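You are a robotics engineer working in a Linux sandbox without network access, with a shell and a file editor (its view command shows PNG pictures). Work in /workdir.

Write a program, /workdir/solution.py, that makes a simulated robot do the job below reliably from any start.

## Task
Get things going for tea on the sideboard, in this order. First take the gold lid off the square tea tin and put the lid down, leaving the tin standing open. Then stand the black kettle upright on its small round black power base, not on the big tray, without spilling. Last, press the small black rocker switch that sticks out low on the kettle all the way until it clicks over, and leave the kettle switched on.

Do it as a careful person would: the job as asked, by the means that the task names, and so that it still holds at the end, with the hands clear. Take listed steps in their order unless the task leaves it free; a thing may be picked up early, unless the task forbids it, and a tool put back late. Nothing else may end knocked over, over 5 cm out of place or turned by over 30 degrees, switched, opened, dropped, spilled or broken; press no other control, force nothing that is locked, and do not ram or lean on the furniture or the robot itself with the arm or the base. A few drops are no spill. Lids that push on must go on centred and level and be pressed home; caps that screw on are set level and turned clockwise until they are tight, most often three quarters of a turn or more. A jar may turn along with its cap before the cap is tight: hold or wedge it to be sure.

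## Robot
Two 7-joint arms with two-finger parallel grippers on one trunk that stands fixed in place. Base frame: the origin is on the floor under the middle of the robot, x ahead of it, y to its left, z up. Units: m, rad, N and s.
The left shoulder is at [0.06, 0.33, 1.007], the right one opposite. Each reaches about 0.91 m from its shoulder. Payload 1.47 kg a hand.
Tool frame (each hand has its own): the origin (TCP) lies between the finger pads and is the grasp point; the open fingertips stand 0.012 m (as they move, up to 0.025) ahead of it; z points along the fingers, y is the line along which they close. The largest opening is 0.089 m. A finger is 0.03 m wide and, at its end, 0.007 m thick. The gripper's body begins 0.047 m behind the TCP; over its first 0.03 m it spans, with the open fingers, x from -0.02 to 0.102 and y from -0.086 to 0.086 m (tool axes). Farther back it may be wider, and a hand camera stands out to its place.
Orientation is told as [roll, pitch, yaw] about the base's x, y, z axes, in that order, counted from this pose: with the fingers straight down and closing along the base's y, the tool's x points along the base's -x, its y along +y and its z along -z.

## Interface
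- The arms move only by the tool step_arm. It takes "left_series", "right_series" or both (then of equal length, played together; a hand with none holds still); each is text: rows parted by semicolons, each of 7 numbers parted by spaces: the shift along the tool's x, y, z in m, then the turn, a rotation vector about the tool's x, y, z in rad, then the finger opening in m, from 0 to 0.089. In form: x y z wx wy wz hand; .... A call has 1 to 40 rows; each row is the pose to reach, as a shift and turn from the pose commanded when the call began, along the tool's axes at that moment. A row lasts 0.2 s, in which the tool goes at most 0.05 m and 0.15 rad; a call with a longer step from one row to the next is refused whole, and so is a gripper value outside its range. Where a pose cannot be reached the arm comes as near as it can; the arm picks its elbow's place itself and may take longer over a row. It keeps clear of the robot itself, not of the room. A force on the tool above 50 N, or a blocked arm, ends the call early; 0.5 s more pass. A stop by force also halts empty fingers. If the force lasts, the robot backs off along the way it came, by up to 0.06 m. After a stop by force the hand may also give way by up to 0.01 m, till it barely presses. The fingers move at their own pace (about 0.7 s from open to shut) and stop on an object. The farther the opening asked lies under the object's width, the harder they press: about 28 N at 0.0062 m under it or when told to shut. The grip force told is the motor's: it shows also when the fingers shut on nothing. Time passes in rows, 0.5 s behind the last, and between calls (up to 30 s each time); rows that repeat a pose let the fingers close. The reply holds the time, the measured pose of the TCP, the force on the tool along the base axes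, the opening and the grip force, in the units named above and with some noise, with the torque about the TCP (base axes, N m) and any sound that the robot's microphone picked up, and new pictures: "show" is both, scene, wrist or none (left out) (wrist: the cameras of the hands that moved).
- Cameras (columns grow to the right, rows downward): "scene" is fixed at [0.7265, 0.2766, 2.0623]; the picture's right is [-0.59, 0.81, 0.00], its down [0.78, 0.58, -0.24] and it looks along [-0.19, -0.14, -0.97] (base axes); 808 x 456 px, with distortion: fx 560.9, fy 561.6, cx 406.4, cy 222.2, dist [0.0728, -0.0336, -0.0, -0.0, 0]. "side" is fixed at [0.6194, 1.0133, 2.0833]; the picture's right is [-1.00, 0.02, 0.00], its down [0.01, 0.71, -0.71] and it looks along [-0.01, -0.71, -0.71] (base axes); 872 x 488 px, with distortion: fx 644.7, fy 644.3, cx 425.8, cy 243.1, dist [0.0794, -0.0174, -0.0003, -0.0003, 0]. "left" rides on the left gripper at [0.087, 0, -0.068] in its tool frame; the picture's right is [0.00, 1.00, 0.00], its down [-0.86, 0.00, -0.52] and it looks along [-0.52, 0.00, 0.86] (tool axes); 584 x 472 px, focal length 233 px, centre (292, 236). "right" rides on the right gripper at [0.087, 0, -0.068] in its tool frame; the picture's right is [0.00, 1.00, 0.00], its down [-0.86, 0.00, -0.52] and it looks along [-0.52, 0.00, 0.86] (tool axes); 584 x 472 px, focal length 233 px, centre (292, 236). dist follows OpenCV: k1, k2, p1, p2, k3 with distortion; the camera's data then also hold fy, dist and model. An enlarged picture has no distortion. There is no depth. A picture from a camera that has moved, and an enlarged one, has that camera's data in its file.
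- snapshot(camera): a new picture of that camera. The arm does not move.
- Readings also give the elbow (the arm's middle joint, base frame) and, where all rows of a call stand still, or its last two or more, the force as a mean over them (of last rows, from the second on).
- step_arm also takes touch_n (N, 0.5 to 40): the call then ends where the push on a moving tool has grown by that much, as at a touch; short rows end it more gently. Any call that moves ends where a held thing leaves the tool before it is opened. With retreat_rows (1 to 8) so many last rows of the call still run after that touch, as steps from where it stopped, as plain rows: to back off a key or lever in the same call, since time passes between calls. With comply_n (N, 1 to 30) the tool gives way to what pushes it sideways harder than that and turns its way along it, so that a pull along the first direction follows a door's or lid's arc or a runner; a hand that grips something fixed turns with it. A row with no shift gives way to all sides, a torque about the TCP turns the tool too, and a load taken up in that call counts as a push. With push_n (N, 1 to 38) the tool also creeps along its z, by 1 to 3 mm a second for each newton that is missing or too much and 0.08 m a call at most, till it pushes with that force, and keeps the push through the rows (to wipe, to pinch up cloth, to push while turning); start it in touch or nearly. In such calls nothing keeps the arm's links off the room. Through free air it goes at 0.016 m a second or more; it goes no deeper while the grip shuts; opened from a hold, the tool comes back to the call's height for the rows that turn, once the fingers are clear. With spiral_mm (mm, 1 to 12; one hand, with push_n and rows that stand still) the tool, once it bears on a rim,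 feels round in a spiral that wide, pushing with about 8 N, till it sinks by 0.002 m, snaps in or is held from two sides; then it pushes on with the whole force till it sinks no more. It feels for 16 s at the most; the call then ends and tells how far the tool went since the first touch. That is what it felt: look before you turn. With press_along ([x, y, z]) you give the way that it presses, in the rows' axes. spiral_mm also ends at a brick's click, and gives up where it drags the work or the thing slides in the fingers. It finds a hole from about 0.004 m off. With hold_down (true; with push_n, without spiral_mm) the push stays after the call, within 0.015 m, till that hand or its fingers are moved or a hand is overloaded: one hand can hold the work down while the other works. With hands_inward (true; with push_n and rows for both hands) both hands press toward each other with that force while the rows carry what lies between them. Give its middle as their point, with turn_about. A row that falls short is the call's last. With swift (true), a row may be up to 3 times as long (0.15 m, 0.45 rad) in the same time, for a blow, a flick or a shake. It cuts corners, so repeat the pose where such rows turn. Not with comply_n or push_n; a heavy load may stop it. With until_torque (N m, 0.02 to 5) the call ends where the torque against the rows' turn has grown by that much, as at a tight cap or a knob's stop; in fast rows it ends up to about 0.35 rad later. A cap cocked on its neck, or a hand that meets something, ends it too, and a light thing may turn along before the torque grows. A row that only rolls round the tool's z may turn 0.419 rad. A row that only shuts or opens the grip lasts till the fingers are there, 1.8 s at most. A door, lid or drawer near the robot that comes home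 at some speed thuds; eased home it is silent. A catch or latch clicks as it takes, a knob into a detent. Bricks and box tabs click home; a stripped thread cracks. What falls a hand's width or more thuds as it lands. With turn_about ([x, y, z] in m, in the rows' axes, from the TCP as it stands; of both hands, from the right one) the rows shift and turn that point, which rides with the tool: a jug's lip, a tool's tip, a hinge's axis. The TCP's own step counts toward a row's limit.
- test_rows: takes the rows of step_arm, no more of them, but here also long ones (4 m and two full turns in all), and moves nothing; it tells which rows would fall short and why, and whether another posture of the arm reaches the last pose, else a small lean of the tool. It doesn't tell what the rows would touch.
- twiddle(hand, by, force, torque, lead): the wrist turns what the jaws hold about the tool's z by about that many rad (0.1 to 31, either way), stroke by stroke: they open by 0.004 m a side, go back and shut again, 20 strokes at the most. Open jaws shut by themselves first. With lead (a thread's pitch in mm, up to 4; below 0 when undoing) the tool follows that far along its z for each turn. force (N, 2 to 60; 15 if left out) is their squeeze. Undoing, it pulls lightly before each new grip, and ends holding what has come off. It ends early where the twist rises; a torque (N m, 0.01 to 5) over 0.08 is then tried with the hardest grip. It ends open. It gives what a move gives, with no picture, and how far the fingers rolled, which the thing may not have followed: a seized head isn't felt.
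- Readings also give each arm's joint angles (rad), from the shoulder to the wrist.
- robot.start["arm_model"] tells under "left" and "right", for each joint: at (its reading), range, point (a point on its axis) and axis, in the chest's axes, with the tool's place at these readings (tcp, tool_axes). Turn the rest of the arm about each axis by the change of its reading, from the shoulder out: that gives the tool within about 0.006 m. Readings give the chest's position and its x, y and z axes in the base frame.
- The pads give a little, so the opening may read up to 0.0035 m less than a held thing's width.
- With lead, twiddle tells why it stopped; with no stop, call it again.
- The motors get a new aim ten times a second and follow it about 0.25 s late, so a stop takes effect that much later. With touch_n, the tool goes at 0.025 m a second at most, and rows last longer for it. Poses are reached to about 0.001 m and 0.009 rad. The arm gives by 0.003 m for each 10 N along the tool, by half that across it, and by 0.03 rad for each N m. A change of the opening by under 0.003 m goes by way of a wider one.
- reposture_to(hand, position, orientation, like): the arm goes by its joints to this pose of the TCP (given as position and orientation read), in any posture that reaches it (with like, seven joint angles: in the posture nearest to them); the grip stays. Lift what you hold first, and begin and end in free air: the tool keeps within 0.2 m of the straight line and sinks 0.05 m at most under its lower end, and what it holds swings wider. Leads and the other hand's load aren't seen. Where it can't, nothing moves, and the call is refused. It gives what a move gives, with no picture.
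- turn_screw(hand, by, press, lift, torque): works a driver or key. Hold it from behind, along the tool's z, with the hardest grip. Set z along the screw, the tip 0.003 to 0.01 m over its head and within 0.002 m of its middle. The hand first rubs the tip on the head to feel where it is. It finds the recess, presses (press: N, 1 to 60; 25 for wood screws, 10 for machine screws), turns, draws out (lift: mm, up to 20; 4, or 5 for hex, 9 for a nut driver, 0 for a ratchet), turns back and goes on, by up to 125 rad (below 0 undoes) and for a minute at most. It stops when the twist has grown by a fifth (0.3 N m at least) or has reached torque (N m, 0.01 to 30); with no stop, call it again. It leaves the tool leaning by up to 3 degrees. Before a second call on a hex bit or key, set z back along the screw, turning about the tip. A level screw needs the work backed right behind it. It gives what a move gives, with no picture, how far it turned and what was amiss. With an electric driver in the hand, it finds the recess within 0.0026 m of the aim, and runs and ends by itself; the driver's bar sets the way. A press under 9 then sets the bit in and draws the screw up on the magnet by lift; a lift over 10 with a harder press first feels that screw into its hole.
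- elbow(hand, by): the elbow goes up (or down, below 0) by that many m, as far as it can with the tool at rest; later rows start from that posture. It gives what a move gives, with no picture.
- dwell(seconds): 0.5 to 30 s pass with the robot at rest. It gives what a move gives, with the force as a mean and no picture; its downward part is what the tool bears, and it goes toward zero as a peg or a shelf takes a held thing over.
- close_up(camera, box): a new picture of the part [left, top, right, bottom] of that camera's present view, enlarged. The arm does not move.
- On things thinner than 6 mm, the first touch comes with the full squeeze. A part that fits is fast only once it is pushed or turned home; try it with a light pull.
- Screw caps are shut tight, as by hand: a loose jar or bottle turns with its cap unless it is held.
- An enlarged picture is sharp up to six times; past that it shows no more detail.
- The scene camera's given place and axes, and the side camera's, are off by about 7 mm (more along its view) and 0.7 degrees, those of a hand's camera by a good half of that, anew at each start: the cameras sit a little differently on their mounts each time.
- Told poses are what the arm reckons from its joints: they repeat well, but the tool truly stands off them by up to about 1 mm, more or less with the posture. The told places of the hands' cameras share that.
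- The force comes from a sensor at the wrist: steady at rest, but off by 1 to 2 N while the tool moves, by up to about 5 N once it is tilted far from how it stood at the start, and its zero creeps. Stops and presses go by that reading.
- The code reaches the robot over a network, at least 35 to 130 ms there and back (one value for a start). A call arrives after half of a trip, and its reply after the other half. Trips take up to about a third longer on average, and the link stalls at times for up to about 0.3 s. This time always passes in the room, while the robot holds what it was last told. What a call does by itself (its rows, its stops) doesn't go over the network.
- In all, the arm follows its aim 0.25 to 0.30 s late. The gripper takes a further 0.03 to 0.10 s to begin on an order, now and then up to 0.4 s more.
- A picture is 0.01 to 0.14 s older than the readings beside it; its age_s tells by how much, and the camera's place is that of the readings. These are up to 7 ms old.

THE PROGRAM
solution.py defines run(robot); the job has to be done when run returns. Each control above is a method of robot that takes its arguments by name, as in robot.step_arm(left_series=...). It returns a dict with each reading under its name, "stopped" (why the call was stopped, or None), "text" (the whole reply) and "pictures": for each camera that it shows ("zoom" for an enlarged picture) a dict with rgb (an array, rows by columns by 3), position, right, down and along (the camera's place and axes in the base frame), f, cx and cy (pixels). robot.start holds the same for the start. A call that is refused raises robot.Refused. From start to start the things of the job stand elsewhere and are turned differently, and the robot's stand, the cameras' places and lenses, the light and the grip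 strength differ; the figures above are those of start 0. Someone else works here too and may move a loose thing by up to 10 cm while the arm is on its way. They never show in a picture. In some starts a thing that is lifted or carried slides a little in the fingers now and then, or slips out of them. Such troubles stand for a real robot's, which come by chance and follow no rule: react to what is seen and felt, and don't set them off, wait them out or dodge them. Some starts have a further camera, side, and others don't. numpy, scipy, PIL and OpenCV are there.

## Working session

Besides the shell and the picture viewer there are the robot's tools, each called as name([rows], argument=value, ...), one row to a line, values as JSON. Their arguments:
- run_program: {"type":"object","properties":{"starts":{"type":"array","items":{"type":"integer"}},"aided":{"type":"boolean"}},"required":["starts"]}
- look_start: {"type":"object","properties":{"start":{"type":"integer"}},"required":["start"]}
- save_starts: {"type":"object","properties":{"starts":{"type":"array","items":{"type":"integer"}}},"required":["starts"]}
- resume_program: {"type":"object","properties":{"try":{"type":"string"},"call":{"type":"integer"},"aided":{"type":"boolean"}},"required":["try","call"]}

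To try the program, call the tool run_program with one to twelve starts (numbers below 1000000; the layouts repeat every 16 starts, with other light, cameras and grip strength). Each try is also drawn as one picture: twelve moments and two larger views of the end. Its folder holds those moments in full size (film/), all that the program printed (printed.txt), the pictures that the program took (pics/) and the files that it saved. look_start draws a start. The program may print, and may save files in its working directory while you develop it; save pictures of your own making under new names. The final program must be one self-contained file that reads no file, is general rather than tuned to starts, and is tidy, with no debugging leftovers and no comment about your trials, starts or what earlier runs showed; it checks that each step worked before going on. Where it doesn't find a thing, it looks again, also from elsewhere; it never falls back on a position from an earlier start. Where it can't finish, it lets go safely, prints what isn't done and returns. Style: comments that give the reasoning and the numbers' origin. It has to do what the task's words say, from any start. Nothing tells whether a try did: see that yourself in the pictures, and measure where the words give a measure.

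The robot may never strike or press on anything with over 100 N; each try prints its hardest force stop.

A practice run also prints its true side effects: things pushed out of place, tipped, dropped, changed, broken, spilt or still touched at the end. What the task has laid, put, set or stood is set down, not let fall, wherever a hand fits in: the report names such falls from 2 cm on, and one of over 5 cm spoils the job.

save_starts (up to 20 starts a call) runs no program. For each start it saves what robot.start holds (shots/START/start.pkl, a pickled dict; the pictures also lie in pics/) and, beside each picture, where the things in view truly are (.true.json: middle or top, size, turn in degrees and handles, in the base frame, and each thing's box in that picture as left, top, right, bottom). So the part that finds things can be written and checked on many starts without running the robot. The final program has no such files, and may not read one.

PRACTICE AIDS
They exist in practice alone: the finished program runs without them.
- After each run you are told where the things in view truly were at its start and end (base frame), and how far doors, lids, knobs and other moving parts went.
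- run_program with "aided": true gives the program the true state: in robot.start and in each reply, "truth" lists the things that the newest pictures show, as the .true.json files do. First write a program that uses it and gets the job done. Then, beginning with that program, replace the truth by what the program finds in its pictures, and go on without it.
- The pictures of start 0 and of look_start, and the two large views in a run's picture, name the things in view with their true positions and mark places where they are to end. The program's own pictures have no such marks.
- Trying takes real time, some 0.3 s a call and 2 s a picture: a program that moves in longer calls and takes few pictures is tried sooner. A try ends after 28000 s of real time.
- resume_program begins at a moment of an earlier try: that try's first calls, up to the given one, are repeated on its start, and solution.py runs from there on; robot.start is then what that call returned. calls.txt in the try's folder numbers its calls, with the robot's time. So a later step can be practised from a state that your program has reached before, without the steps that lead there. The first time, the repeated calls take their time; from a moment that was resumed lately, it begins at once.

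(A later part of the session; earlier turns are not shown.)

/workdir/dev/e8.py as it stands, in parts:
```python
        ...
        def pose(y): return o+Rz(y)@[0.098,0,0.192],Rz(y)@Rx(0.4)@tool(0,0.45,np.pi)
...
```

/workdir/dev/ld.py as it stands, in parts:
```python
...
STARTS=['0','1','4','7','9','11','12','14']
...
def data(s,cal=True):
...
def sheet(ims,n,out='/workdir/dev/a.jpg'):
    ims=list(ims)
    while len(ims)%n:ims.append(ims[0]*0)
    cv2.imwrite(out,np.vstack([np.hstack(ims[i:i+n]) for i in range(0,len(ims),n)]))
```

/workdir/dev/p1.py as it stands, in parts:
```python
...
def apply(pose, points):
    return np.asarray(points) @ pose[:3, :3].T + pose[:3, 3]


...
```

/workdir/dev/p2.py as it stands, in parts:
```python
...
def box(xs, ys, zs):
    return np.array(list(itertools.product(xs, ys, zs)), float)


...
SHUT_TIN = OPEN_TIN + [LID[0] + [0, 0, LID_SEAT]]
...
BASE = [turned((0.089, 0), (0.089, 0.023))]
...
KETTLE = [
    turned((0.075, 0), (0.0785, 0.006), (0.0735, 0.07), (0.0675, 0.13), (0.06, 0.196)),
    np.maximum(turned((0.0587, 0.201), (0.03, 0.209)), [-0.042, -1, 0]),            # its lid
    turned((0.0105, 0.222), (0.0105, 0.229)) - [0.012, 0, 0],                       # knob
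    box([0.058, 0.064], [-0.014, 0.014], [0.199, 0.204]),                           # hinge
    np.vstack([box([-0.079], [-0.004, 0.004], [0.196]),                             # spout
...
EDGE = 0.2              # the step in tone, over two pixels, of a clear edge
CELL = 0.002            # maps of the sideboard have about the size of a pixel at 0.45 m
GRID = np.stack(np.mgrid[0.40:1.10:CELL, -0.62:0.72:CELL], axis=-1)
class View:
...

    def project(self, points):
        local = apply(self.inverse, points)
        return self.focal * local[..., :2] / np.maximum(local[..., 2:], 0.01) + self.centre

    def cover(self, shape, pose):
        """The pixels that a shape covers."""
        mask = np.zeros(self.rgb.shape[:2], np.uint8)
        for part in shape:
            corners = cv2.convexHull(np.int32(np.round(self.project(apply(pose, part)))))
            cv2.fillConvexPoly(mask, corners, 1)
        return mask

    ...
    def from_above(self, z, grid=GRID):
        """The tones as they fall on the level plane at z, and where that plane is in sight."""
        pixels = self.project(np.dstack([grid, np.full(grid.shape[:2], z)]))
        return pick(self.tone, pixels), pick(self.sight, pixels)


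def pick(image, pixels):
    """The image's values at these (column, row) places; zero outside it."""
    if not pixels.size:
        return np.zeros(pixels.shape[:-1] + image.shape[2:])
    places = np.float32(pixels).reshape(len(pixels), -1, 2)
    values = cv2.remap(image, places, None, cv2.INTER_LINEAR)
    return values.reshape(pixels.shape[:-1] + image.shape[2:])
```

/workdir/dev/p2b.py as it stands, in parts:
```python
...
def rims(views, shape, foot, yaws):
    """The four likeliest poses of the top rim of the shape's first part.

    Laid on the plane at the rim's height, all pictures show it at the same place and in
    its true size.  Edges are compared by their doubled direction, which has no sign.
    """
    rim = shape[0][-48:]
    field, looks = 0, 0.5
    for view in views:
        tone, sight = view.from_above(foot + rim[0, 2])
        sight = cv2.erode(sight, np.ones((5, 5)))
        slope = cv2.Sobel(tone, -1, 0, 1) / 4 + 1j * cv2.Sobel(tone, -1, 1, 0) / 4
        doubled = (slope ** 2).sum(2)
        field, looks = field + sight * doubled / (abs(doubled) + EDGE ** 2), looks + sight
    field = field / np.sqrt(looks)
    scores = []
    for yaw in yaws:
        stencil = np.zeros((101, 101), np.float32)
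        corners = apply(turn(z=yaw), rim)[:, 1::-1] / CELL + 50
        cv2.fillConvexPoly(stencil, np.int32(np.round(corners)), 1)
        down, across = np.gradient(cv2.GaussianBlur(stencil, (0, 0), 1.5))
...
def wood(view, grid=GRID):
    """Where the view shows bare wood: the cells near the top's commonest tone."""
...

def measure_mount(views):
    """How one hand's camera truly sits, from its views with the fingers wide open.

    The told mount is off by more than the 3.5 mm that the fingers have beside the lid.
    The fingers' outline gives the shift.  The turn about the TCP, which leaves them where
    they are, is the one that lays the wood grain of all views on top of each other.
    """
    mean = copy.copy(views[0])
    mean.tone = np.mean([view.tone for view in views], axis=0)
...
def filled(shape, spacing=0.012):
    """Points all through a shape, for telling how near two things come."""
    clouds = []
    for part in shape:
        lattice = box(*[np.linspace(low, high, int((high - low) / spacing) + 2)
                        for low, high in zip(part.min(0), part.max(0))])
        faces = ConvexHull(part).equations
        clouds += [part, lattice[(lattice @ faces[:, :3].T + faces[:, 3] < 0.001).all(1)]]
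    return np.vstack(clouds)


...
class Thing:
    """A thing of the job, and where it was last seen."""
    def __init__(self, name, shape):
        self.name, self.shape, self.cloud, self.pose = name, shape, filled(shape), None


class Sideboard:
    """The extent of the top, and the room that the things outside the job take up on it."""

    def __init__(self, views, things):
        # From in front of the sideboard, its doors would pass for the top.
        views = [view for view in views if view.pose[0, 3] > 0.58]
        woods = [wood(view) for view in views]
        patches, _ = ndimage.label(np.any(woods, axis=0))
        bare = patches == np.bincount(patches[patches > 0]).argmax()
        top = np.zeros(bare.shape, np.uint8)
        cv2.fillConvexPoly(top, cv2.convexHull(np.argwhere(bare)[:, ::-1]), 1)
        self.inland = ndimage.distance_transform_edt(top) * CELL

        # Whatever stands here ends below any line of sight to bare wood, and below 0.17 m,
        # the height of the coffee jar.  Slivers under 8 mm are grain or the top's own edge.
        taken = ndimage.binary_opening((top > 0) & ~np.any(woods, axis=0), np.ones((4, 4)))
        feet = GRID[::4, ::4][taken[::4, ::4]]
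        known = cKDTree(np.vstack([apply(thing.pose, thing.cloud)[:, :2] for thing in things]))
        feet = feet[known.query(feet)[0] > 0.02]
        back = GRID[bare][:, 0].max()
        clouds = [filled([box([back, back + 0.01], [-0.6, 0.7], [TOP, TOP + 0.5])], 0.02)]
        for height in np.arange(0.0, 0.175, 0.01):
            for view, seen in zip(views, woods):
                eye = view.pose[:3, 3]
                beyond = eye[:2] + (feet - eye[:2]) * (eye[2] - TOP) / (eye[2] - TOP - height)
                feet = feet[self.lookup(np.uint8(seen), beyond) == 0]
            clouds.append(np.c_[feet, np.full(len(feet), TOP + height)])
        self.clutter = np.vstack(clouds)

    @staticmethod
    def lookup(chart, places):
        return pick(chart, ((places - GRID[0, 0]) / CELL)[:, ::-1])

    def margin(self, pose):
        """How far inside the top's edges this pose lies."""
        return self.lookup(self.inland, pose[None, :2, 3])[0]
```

View /workdir/dev/a.jpg

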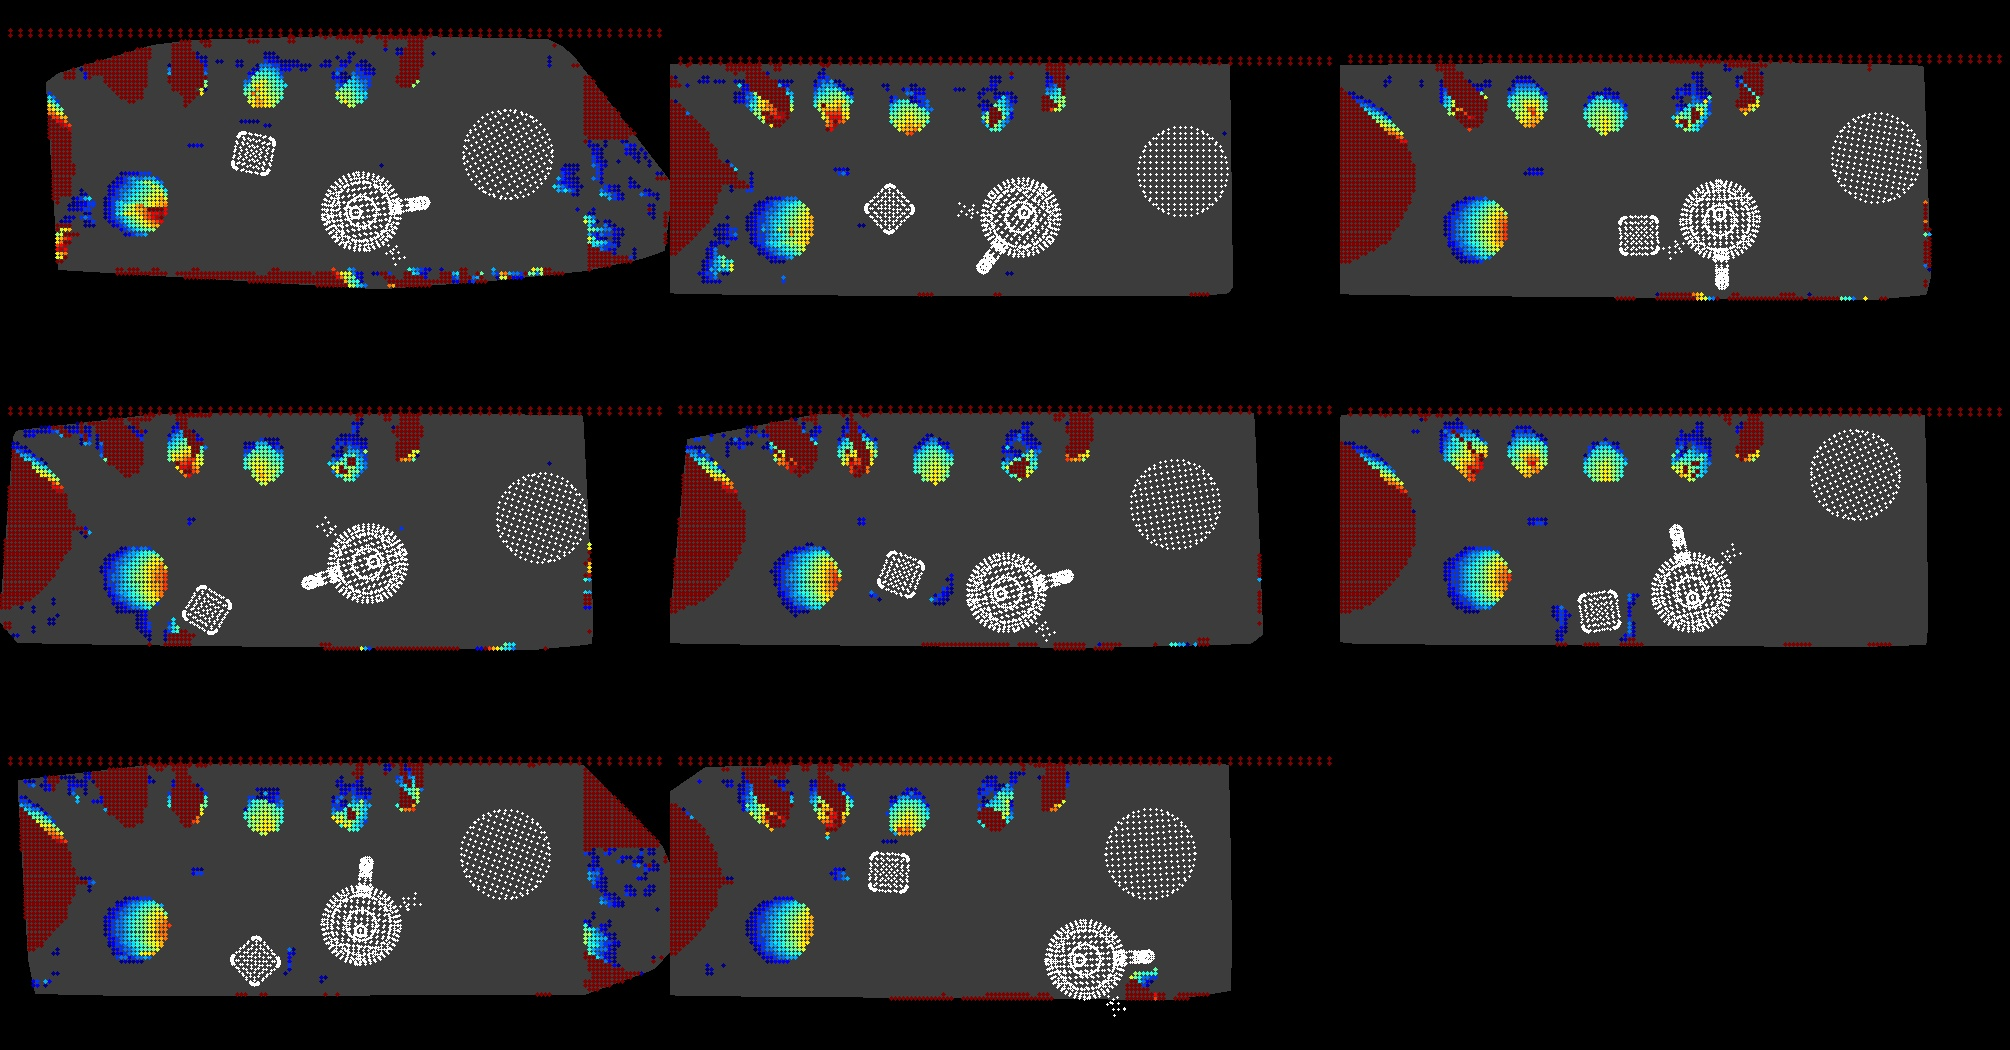

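```bash
cd /workdir; cat > dev/t.py <<'EOF'
exec(open('/workdir/dev/ld.py').read())
ims=[]
for s in STARTS:
    V,T=data(s);W=[v for v in V if v.name=='survey' and v.pose[0,3]>0.58]
    gx=gy=n=0;G=[];bare=0
    for v in W:
        t,m=v.from_above(TOP);m=cv2.erode(m,np.ones((7,7)))
        t=cv2.GaussianBlur(t,(0,0),1.2)
        a,b=cv2.Sobel(t,-1,0,1)/4,cv2.Sobel(t,-1,1,0)/4
        gx=gx+a*m[...,None];gy=gy+b*m[...,None];n=n+m
        g=np.sqrt((a*a+b*b).sum(2));G.append(np.where(m,g,1))
        L,k=ndimage.label(ndimage.binary_erosion(G[-1]<0.10,np.ones((3,3))))
        size=np.bincount(L.ravel());w=np.bincount(L.ravel(),wood(v).ravel());ok=(w>200)&(w>0.4*size);ok[0]=0
        bare=bare+ok[L]
    gx=gx/(n[...,None]+.5);gy=gy/(n[...,None]+.5)
    px=np.linalg.norm(gx[:,130:520].mean(1),axis=1);py=np.linalg.norm(gy[90:260].mean(0),axis=1)
    i=px[:120].argmax();j=py[:140].argmax();k=px[250:].argmax()+250
    print(s,GRID[i,0,0],GRID[k,0,0],GRID[0,j,1],px[i],np.delete(px[:120],range(i-5,i+6)).max(),py[j],np.delete(py[:140],range(j-5,j+6)).max())
    ims.append(np.uint8(np.clip(np.min(G,0)*1000,0,255))[::-1,::-1]);ims.append(np.uint8(np.clip(bare*40+(bare>0)*60,0,255))[::-1,::-1])
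sheet([cv2.resize(i,None,fx=.8,fy=.8) for i in ims],4)
EOF
python3 dev/t.py
```

```text
0 0.562 1.022 -0.44999999999999996 0.25460028759632863 0.05634320935449148 0.31091484718914864 0.05466775898985864
1 0.512 0.9720000000000001 -0.402 0.33676225843597024 0.04175557160626197 0.263256085445755 0.03305024155275987
4 0.512 0.9700000000000001 -0.44999999999999996 0.28816618974918673 0.03544510465260476 0.23917717213113188 0.03147995368455879
7 0.512 0.9720000000000001 -0.44799999999999995 0.3366140586187142 0.040460796504283046 0.17637024368267173 0.016976113678504857
9 0.514 0.9740000000000001 -0.44999999999999996 0.21739276923995027 0.03674325405694742 0.2649024781941984 0.048326302349115134
11 0.512 0.9720000000000001 -0.44999999999999996 0.21160600482505265 0.036422898911021684 0.31044756137938095 0.03909141590361718
12 0.512 0.9720000000000001 -0.44999999999999996 0.27995834634104555 0.041391750320682395 0.3171928241998624 0.0364534754696743
14 0.512 0.9700000000000001 -0.4 0.21449448970445087 0.031958948965149704 0.35329144179268396 0.023170150878510695
```

View /workdir/dev/a.jpg

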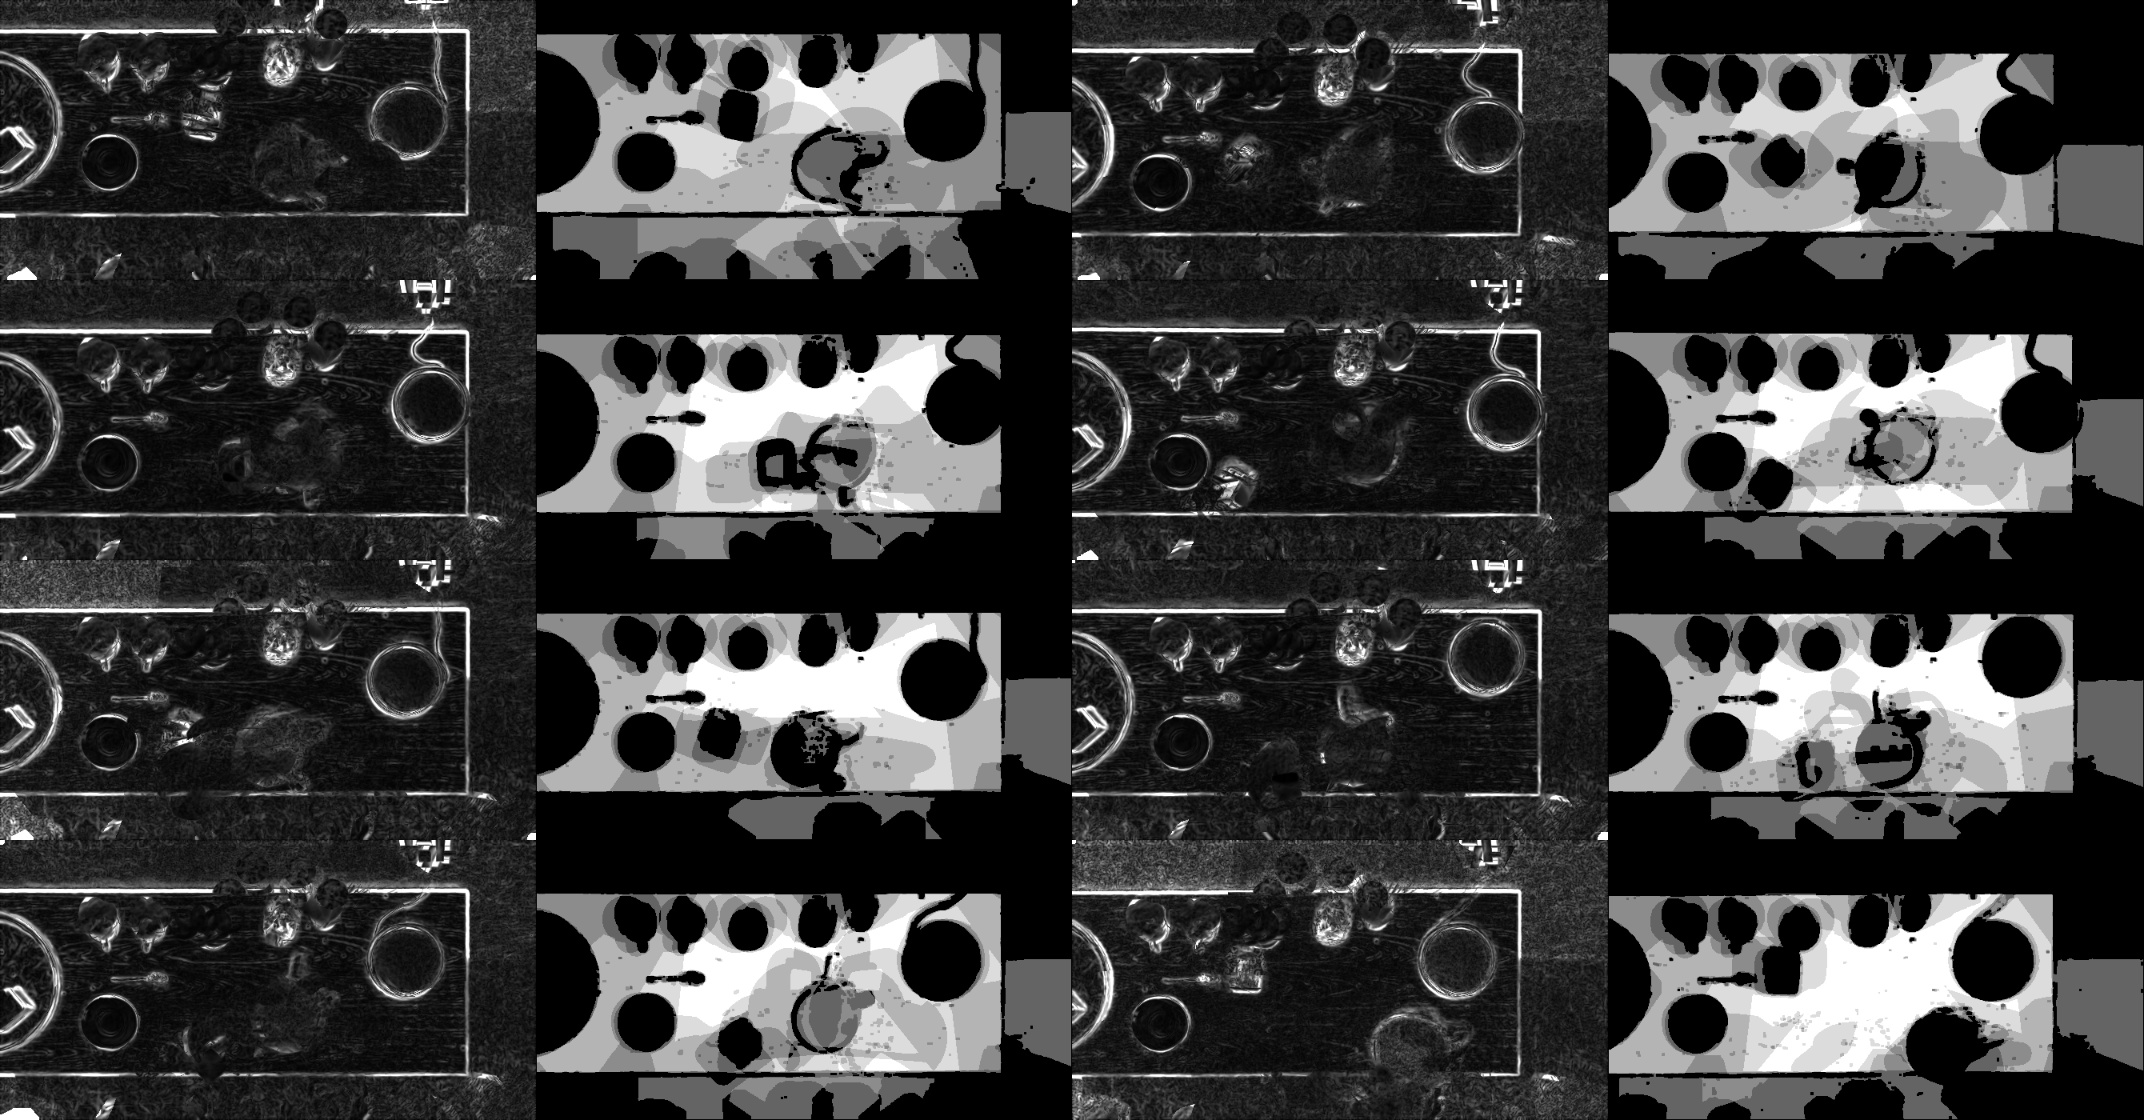

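```bash
cd /workdir; python3 - <<'EOF'
s=open('/workdir/dev/p2b.py').read()
s=s[:s.index('class Sideboard:')]
s+='''class Sideboard:
    """The edges of the top, and the room that the things outside the job take up on it."""

    def __init__(self, views, things):
        # From in front of the sideboard, its doors would pass for the top.
        views = [view.without(*things) for view in views if view.pose[0, 3] > 0.58]

        # The robot faces the sideboard, so its edges are the long lines along the axes.
        slope = sum(view.slope_from_above(TOP, 1.2)[0] for view in views)
        xs, ys = GRID[:, 0, 0], GRID[0, :, 1]
        along = np.linalg.norm(slope.real.mean(1), axis=1)
        across = np.linalg.norm(slope.imag.mean(0), axis=1)
        self.front, self.back = xs[np.argmax(along * (xs < 0.7))], xs[np.argmax(along * (xs > 0.8))]
        self.end = ys[np.argmax(across * (ys < -0.3))]

        bares = [np.uint8(bare(view)) for view in views]
        taken = ~np.any(bares, axis=0) & (self.margin(GRID) > 0.015)
        known = cKDTree(np.vstack([thing.points()[:, :2] for thing in things]))
        taken[taken] = known.query(GRID[taken])[0] > 0.025
        patches, _ = ndimage.label(taken)
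        taken &= np.bincount(patches.ravel())[patches] > 50         # under 2 cm^2 is grain
        feet = GRID[::3, ::3][taken[::3, ::3]]

        # Whatever stands there ends below any line of sight to bare wood, and below 0.17 m,
        # the height of the coffee jar.
        clouds = [filled([box([self.back, self.back + 0.01], [-0.6, 0.7], [TOP, TOP + 0.5])])]
        for height in np.arange(0.0, 0.175, 0.01):
            for view, seen in zip(views, bares):
                eye = view.pose[:3, 3]
                beyond = eye[:2] + (feet - eye[:2]) * (eye[2] - TOP) / (eye[2] - TOP - height)
                feet = feet[pick(seen, (beyond - GRID[0, 0])[:, ::-1] / CELL) == 0]
            clouds.append(np.c_[feet, np.full(len(feet), TOP + height)])
        self.clutter = np.vstack(clouds)

    def margin(self, places):
        """How far inside the top's edges these places lie."""
        x, y = places[..., 0], places[..., 1]
        return np.min([x - self.front, self.back - x, y - self.end], axis=0)
'''
s=s.replace('''        self.name, self.shape, self.cloud, self.pose = name, shape, filled(shape), None
''','''        self.name, self.shape, self.cloud, self.pose = name, shape, filled(shape), None

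    def points(self):
        return apply(self.pose, self.cloud)
''')
s=s.replace('''def measure_mount(views):''','''def bare(view):
    """Where nothing stands: the wood, with the glare and shade that blend into it."""
    slope, sight = view.slope_from_above(TOP, 1.2)
    smooth = (np.linalg.norm(slope, axis=2) < EDGE / 2) & (sight > 0)
    patches, _ = ndimage.label(ndimage.binary_erosion(smooth, np.ones((3, 3))))
    wooden = np.bincount(patches.ravel(), wood(view).ravel())
    return ((wooden > 200) & (wooden > 0.4 * np.bincount(patches.ravel())))[patches] & (patches > 0)


def measure_mount(views):''')
s=s.replace('''        tone, sight = view.from_above(foot + rim[0, 2])
        sight = cv2.erode(sight, np.ones((5, 5)))
        slope = cv2.Sobel(tone, -1, 0, 1) / 4 + 1j * cv2.Sobel(tone, -1, 1, 0) / 4
''','''        slope, sight = view.slope_from_above(foot + rim[0, 2], 0.5)
''')
s=s.replace('''        clouds += [part, lattice[(lattice @ faces[:, :3].T + faces[:, 3] < 0.001).all(1)]]
    return np.vstack(clouds)
''','''        clouds += [part, lattice[(lattice @ faces[:, :3].T + faces[:, 3] < 0.001).all(1)]]
    return np.vstack(clouds)
''')
open('/workdir/dev/p2b.py','w').write(s)
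s=open('/workdir/dev/p2.py').read()
s=s.replace('''

def pick(image, pixels):''','''
    def slope_from_above(self, z, blur):
        """Likewise, the tones' step over two cells, as complex numbers x + iy."""
        tone, sight = self.from_above(z)
        tone, sight = cv2.GaussianBlur(tone, (0, 0), blur), cv2.erode(sight, np.ones((5, 5)))
        slope = (cv2.Sobel(tone, -1, 0, 1) + 1j * cv2.Sobel(tone, -1, 1, 0)) / 4
        return slope * sight[..., None], sight


def pick(image, pixels):''')
s=s.replace('''    def project(self, points):''','''    def without(self, *things):
        """This view less what these things cover."""
        rest = copy.copy(self)
        for thing in things:
            hidden = cv2.dilate(self.cover(thing.shape, thing.pose), np.ones((3, 3)))
            rest.sight = rest.sight & ~hidden
        return rest

    def project(self, points):''')
open('/workdir/dev/p2.py','w').write(s)
EOF
cat > dev/t.py <<'EOF'
exec(open('/workdir/dev/ld.py').read())
ims=[]
for s in STARTS[:6]:
    V,T=data(s);W=[v for v in V if v.name=='survey']
    th=[Thing(n,S) for n,S in(('tin',SHUT_TIN),('kettle',KETTLE),('base',BASE))]
    for t in th:t.pose=T[t.name]
    t0=time.time();B=Sideboard(W,th);print(time.time()-t0,len(B.clutter),B.front,B.back,B.end)
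    im=np.dstack([np.uint8(B.margin(GRID)>0)*60]*3)
    for t in th:
        for p in apply(t.pose,t.cloud):cv2.circle(im,tuple(np.int32((p[:2]-GRID[0,0])/CELL)[::-1]),1,(255,255,255),-1)
    for p in B.clutter:cv2.circle(im,tuple(np.int32((p[:2]-GRID[0,0])/CELL)[::-1]),2,tuple(map(int,cv2.applyColorMap(np.uint8([[min(255,(p[2]-TOP)/.17*255)]]),cv2.COLORMAP_JET)[0,0])),-1)
    ims.append(cv2.resize(im[::-1,::-1],None,fx=.7,fy=.7))
    if s=='11':np.save('/workdir/dev/clutter.npy',B.clutter)
sheet(ims,3)
EOF
python3 dev/t.py; sed -n 1,60p dev/e7.py | cut -c1-260
```

```text
Still running in the background as job /tmp/bash_jobs.1000/7aee60e76e92 (pid 2831).
```

View /workdir/dev/a.jpg

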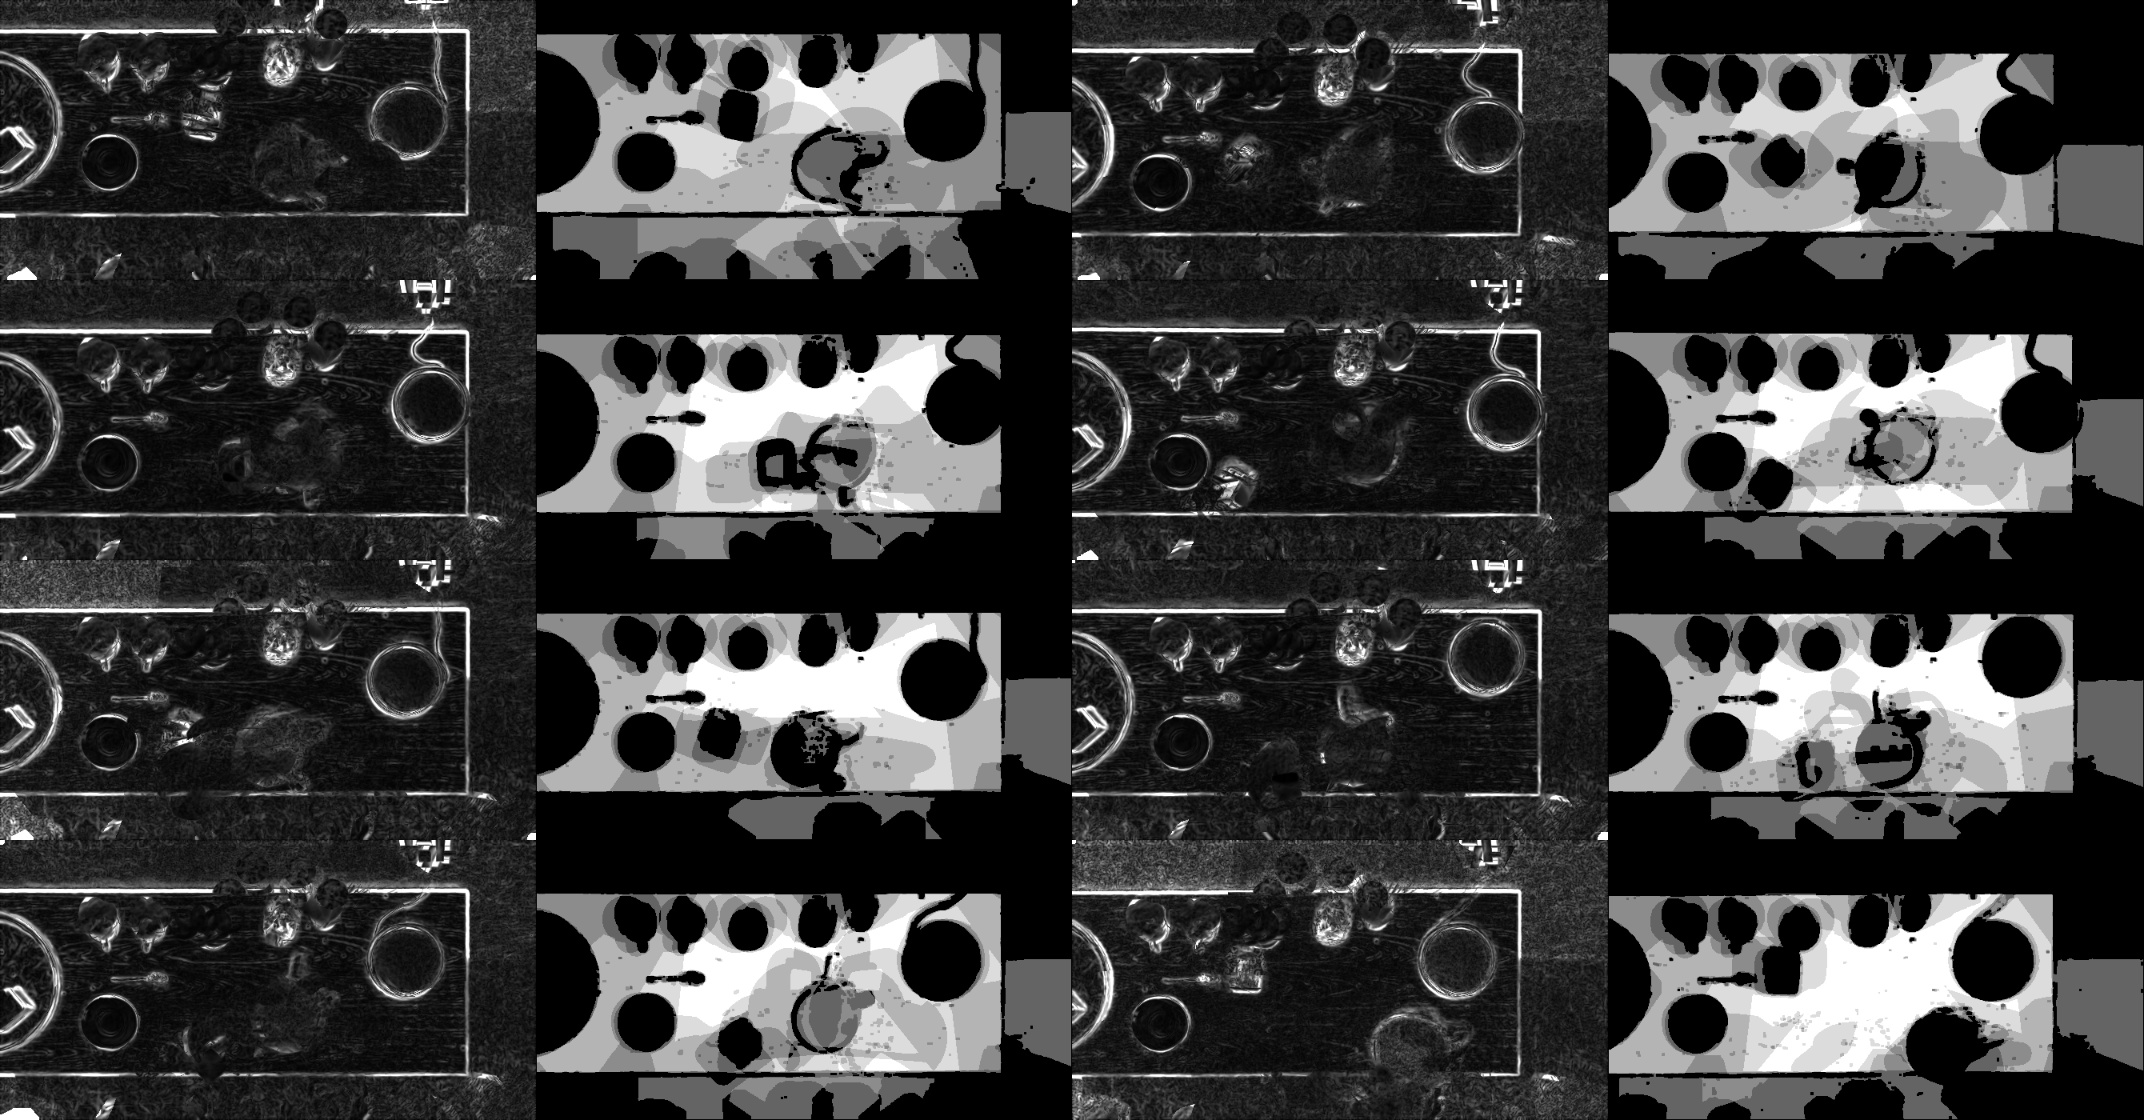

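```bash
cd /workdir; J=/tmp/bash_jobs.1000/7aee60e76e92; cat $J/stdout $J/stderr; ps -eo pid,pgid,pcpu,pmem,etime,stat,cmd | grep -E "python|PID" | grep -v grep; free -m
```

```text
0.779090404510498 51505 0.562 1.022 -0.44999999999999996
0.7706406116485596 40998 0.512 0.9720000000000001 -0.402
0.8928649425506592 48511 0.51 0.9700000000000001 -0.44999999999999996
0.837942361831665 47689 0.512 0.9720000000000001 -0.44799999999999995
0.7490558624267578 48850 0.514 0.9740000000000001 -0.44999999999999996
0.6429953575134277 48606 0.512 0.9720000000000001 -0.44999999999999996
def run(robot):
    VERB[0]=0
    L=Arm(robot,'left');A=Arm(robot,'right');KL=Kin(robot.start,'left');KR=Kin(robot.start,'right')
    r=robot.start;o,y,a=kpose(r)
    pl=o+0.1*a+[0,0.2,0.2];Rl=tool(-np.pi/2,np.pi/2,np.pi);L.repost(pl+[0,0.1,0.1],Rl,KL.sols(pl,Rl)[0]);L.go(pl)
    def pic():
        r=robot.snapshot(camera='left');u=proj(r['pictures']['left'],A.p)[0];robot.close_up(camera='left',box=[int(u[0]-100),int(u[1]-90),int(u[0]+100),int(u[1]+70)])
    for lean in[0.4,0.6]:
        o,y,a=kpose(r)
        rr=0.068+0.025*np.sin(lean)+0.015*np.cos(lean)
        R=tool(y+np.pi,lean,np.pi);g=o+rr*a+[0,0,0.165];p=g+[0,0,0.1]
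        A.repost(p,R,KR.sols(p,R)[0])
        A.go(g+[0,0,0.05],R,o=0.05);A.go(g,R)
        r=A.go(g-[0,0,0.03],touch_n=3,step=0.001);g=A.cp+[0,0,0.001];A.go(g);print('TCP',(g-o)@a,g[2]-0.84)
        r=A.go(o=0.0,hold=3,tag='SHUT');pic()
        r=A.go(g+[0,0,0.05],step=0.004,hold=8,show='scene',tag=f'LIFT {lean}');show(r,'kettle');m0=A.M[1];pic()
        for t in np.arange(0.1,0.75,0.15):
            r=A.go(R=tool(y+np.pi,lean+t,np.pi),turn=0.03,hold=2);print('   tilt %.2f M %.2f w %.4f'%(t,A.M[1],A.w),end='')
            if A.M[1]<m0-0.02:break
            m0=A.M[1]
        print();r=A.go(R=R,turn=0.03,show='scene');show(r,'kettle')
        if truth(r)['kettle']['tilt']>8:return
        A.go(g-[0,0,0.002],step=0.004,tag='DOWN');A.go(o=0.05);A.go(A.cp+0.003*a);r=A.go(p,show='scene');show(r,'kettle')
  PID  PGID %CPU %MEM     ELAPSED STAT CMD
               total        used        free      shared  buff/cache   available
Mem:            3984         260        3777          13         141        3724
Swap:              0           0           0
```

View /workdir/dev/a.jpg

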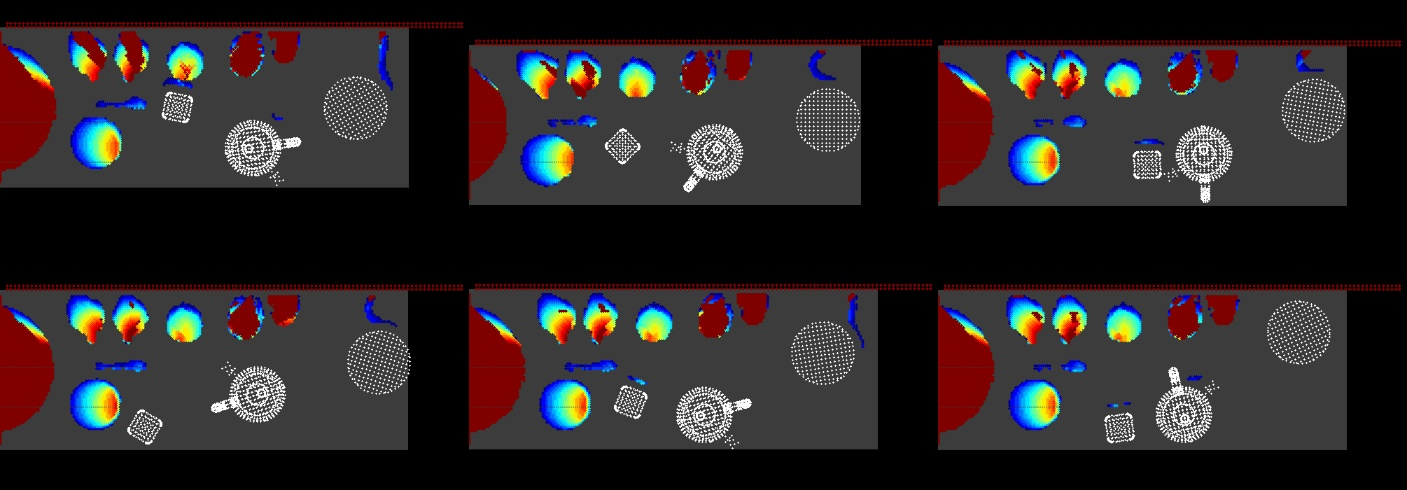

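```bash
cd /workdir; cat dev/e8.py | cut -c1-240 | head -48; grep -h "stopped\|touch" runs/010_start11/printed.txt | head -3 | cut -c1-400
```

```text
def run(robot):
    VERB[0]=0
    L=Arm(robot,'left');A=Arm(robot,'right');KL=Kin(robot.start,'left');KR=Kin(robot.start,'right')
    r=robot.start;o,y,a=kpose(r);b=np.array(truth(r)['kettle base']['centre']);b[2]=0.859
    L.go([0.35,0.55,1.2])
    def rep(r,tag=''):
        o,R=ktrue(r);print('  K',tag,np.round((o-b)*1000,1),np.round(Rot.from_matrix(R).as_euler('xyz',degrees=True),1),truth(r).get('kettle base',{}).get('centre'))
    if abs(y)<1:
        def pose(y): return o+Rz(y)@[0.098,0,0.192],Rz(y)@Rx(0.4)@tool(0,0.45,np.pi)
        g,R=pose(y);p=g+[-0.06,-0.04,0.12];A.repost(p,R,KR.sols(p,R)[0]);A.go(g+[0,0,0.05],R,o=0.05);A.go(g,R);A.go(o=0,hold=2,tag='pinch')
        for k in range(1,7):
            r=A.go(*pose(y-0.3*k+0.15),turn=0.05);r=A.go(*pose(y-0.3*k),turn=0.05,tag='turn' if k%2 else '')
        A.go(o=0.05);r=A.go(A.cp+[0,0,0.1],show='scene');print(o);o,y,a=kpose(r);print(o,y)
    lean=0.55
    R=tool(y+np.pi,lean,np.pi);g=o+0.095*a+[0,0,0.165];p=g+[0,0,0.12]
    A.repost(p,R,KR.sols(p,R)[0])
    A.go(g+[0,0,0.05],R,o=0.05);A.go(g,R)
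    r=A.go(g-[0,0,0.03],touch_n=3,step=0.002);g=A.cp+[0,0,0.001];A.go(g);print('TCP',(g-o)@a,g[2]-0.84)
    r=A.go(o=0.0,hold=3,tag='SHUT',show='both')
    r=A.go(g+[0,0,0.07],step=0.004,hold=8,show='both',tag=f'LIFT {lean}');rep(r)
    ko,kR=ktrue(r);hp=kR.T@(A.cp-ko);hR=kR.T@A.cR
    y2=np.radians(200)
    def at(p): return p+Rz(y2)@hp,Rz(y2)@hR
    r=A.go(*at(np.array([0.66,-0.2,0.92])),step=0.015,turn=0.06)
    r=A.go(*at(b+[0,0,0.06]),step=0.015,turn=0.06,hold=3,show='both',tag='over');rep(r)
    ko,kR=ktrue(r);hp=kR.T@(A.cp-ko);hR=kR.T@A.cR
    pl=np.array([0.64,-0.0,0.98]);Rl=tool(-1.1,1.75,np.pi);L.repost(pl+[0,0,0.22],Rl,KL.sols(pl,Rl)[0]);L.go(pl+[0,0,0.08])
    def pic():
        r=robot.snapshot(camera='left');u=proj(r['pictures']['left'],b+[0,0,0.05])[0];robot.close_up(camera='left',box=[int(u[0]-90),int(u[1]-80),int(u[0]+90),int(u[1]+70)])
    for i,dy in enumerate([0] if b[0]>0.847 else [0,0.003,0.006,0.009,0.013,0]):
        A.go(*at(b+[0,dy,0.012]),step=0.004,hold=3)
        if i==0:pic()
        r=A.go(*at(b+[0,dy,-0.025]),step=0.001,touch_n=12,show='scene',tag=f'DY {dy}');rep(r)
        if dy==0 and (i or b[0]>0.847):break
        if dy==0.009:pic()
        A.go(A.cp+[0,0,0.025],step=0.004,hold=8);A.sync()
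    A.go(o=0.05,hold=2,tag='open');A.sync();r=A.go(A.cp+[0,0,0.1],show='both');rep(r);pic()
    s=np.array(truth(r)['kettle switch']['handles'][0]);y3=y2-np.pi/3;a3=np.array([np.cos(y3),np.sin(y3),0])
    L.go(L.cp+[-0.1,0.3,0.12])
    R=tool(y3+np.pi,0.8,np.pi);g=s-R@[-0.013,0,0.024]
    A.go(A.cp+[0,0,0.06]);A.go(g+0.05*a3+[0,0,0.24],R,o=0);A.go(g+[0,0,0.03],show='wrist');A.go(g+[0,0,0.01],tag='above')
    r=A.go(g-[0,0,0.02],step=0.001,touch_n=6,show='both',tag='press');show(r,'kettle switch');rep(r)
    r=A.go(g+[0,0,0.03],show='both',tag='up');show(r,'kettle switch');rep(r)
    r=A.go(g+0.1*a3+[0,0,0.04],tool(y3+np.pi,1.5,np.pi),show='wrist');zoom(robot,'right',r['pictures']['right'],s,0.08)
    for i in range(8): r=robot.dwell(seconds=30);print(r['clock'],r.get('heard'),end=' ')
    show(robot.snapshot(camera='right'),'kettle switch')
 right t 41.2 p [ 0.6249 -0.0783  0.9827] err [ 0.7 -0.5  7.7] F [-0.7 -0.3  0.3] M [ 0.01 -0.07  0.01] w 0.0499 0.1 stopped in row 15 (right hand): the force on the tool changed by as much as was  {}
DY 0 right t 76.4 p [ 0.7652 -0.34    1.0096] err [-0.1  1.9 27.8] F [ 2.   1.5 -3.1] M [0.04 0.27 0.12] w 0.0151 24.8 stopped in row 22 (right hand): the force on the tool changed by as much as was  {}
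press right t 98.1 p [ 0.7634 -0.2252  0.8964] err [1.7 0.6 9.4] F [-0.5 -0.6  2. ] M [0.09 0.01 0.11] w 0.0 22.7 stopped in row 29 (right hand): the force on the tool changed by as much as was  {'heard': 'click'}
```

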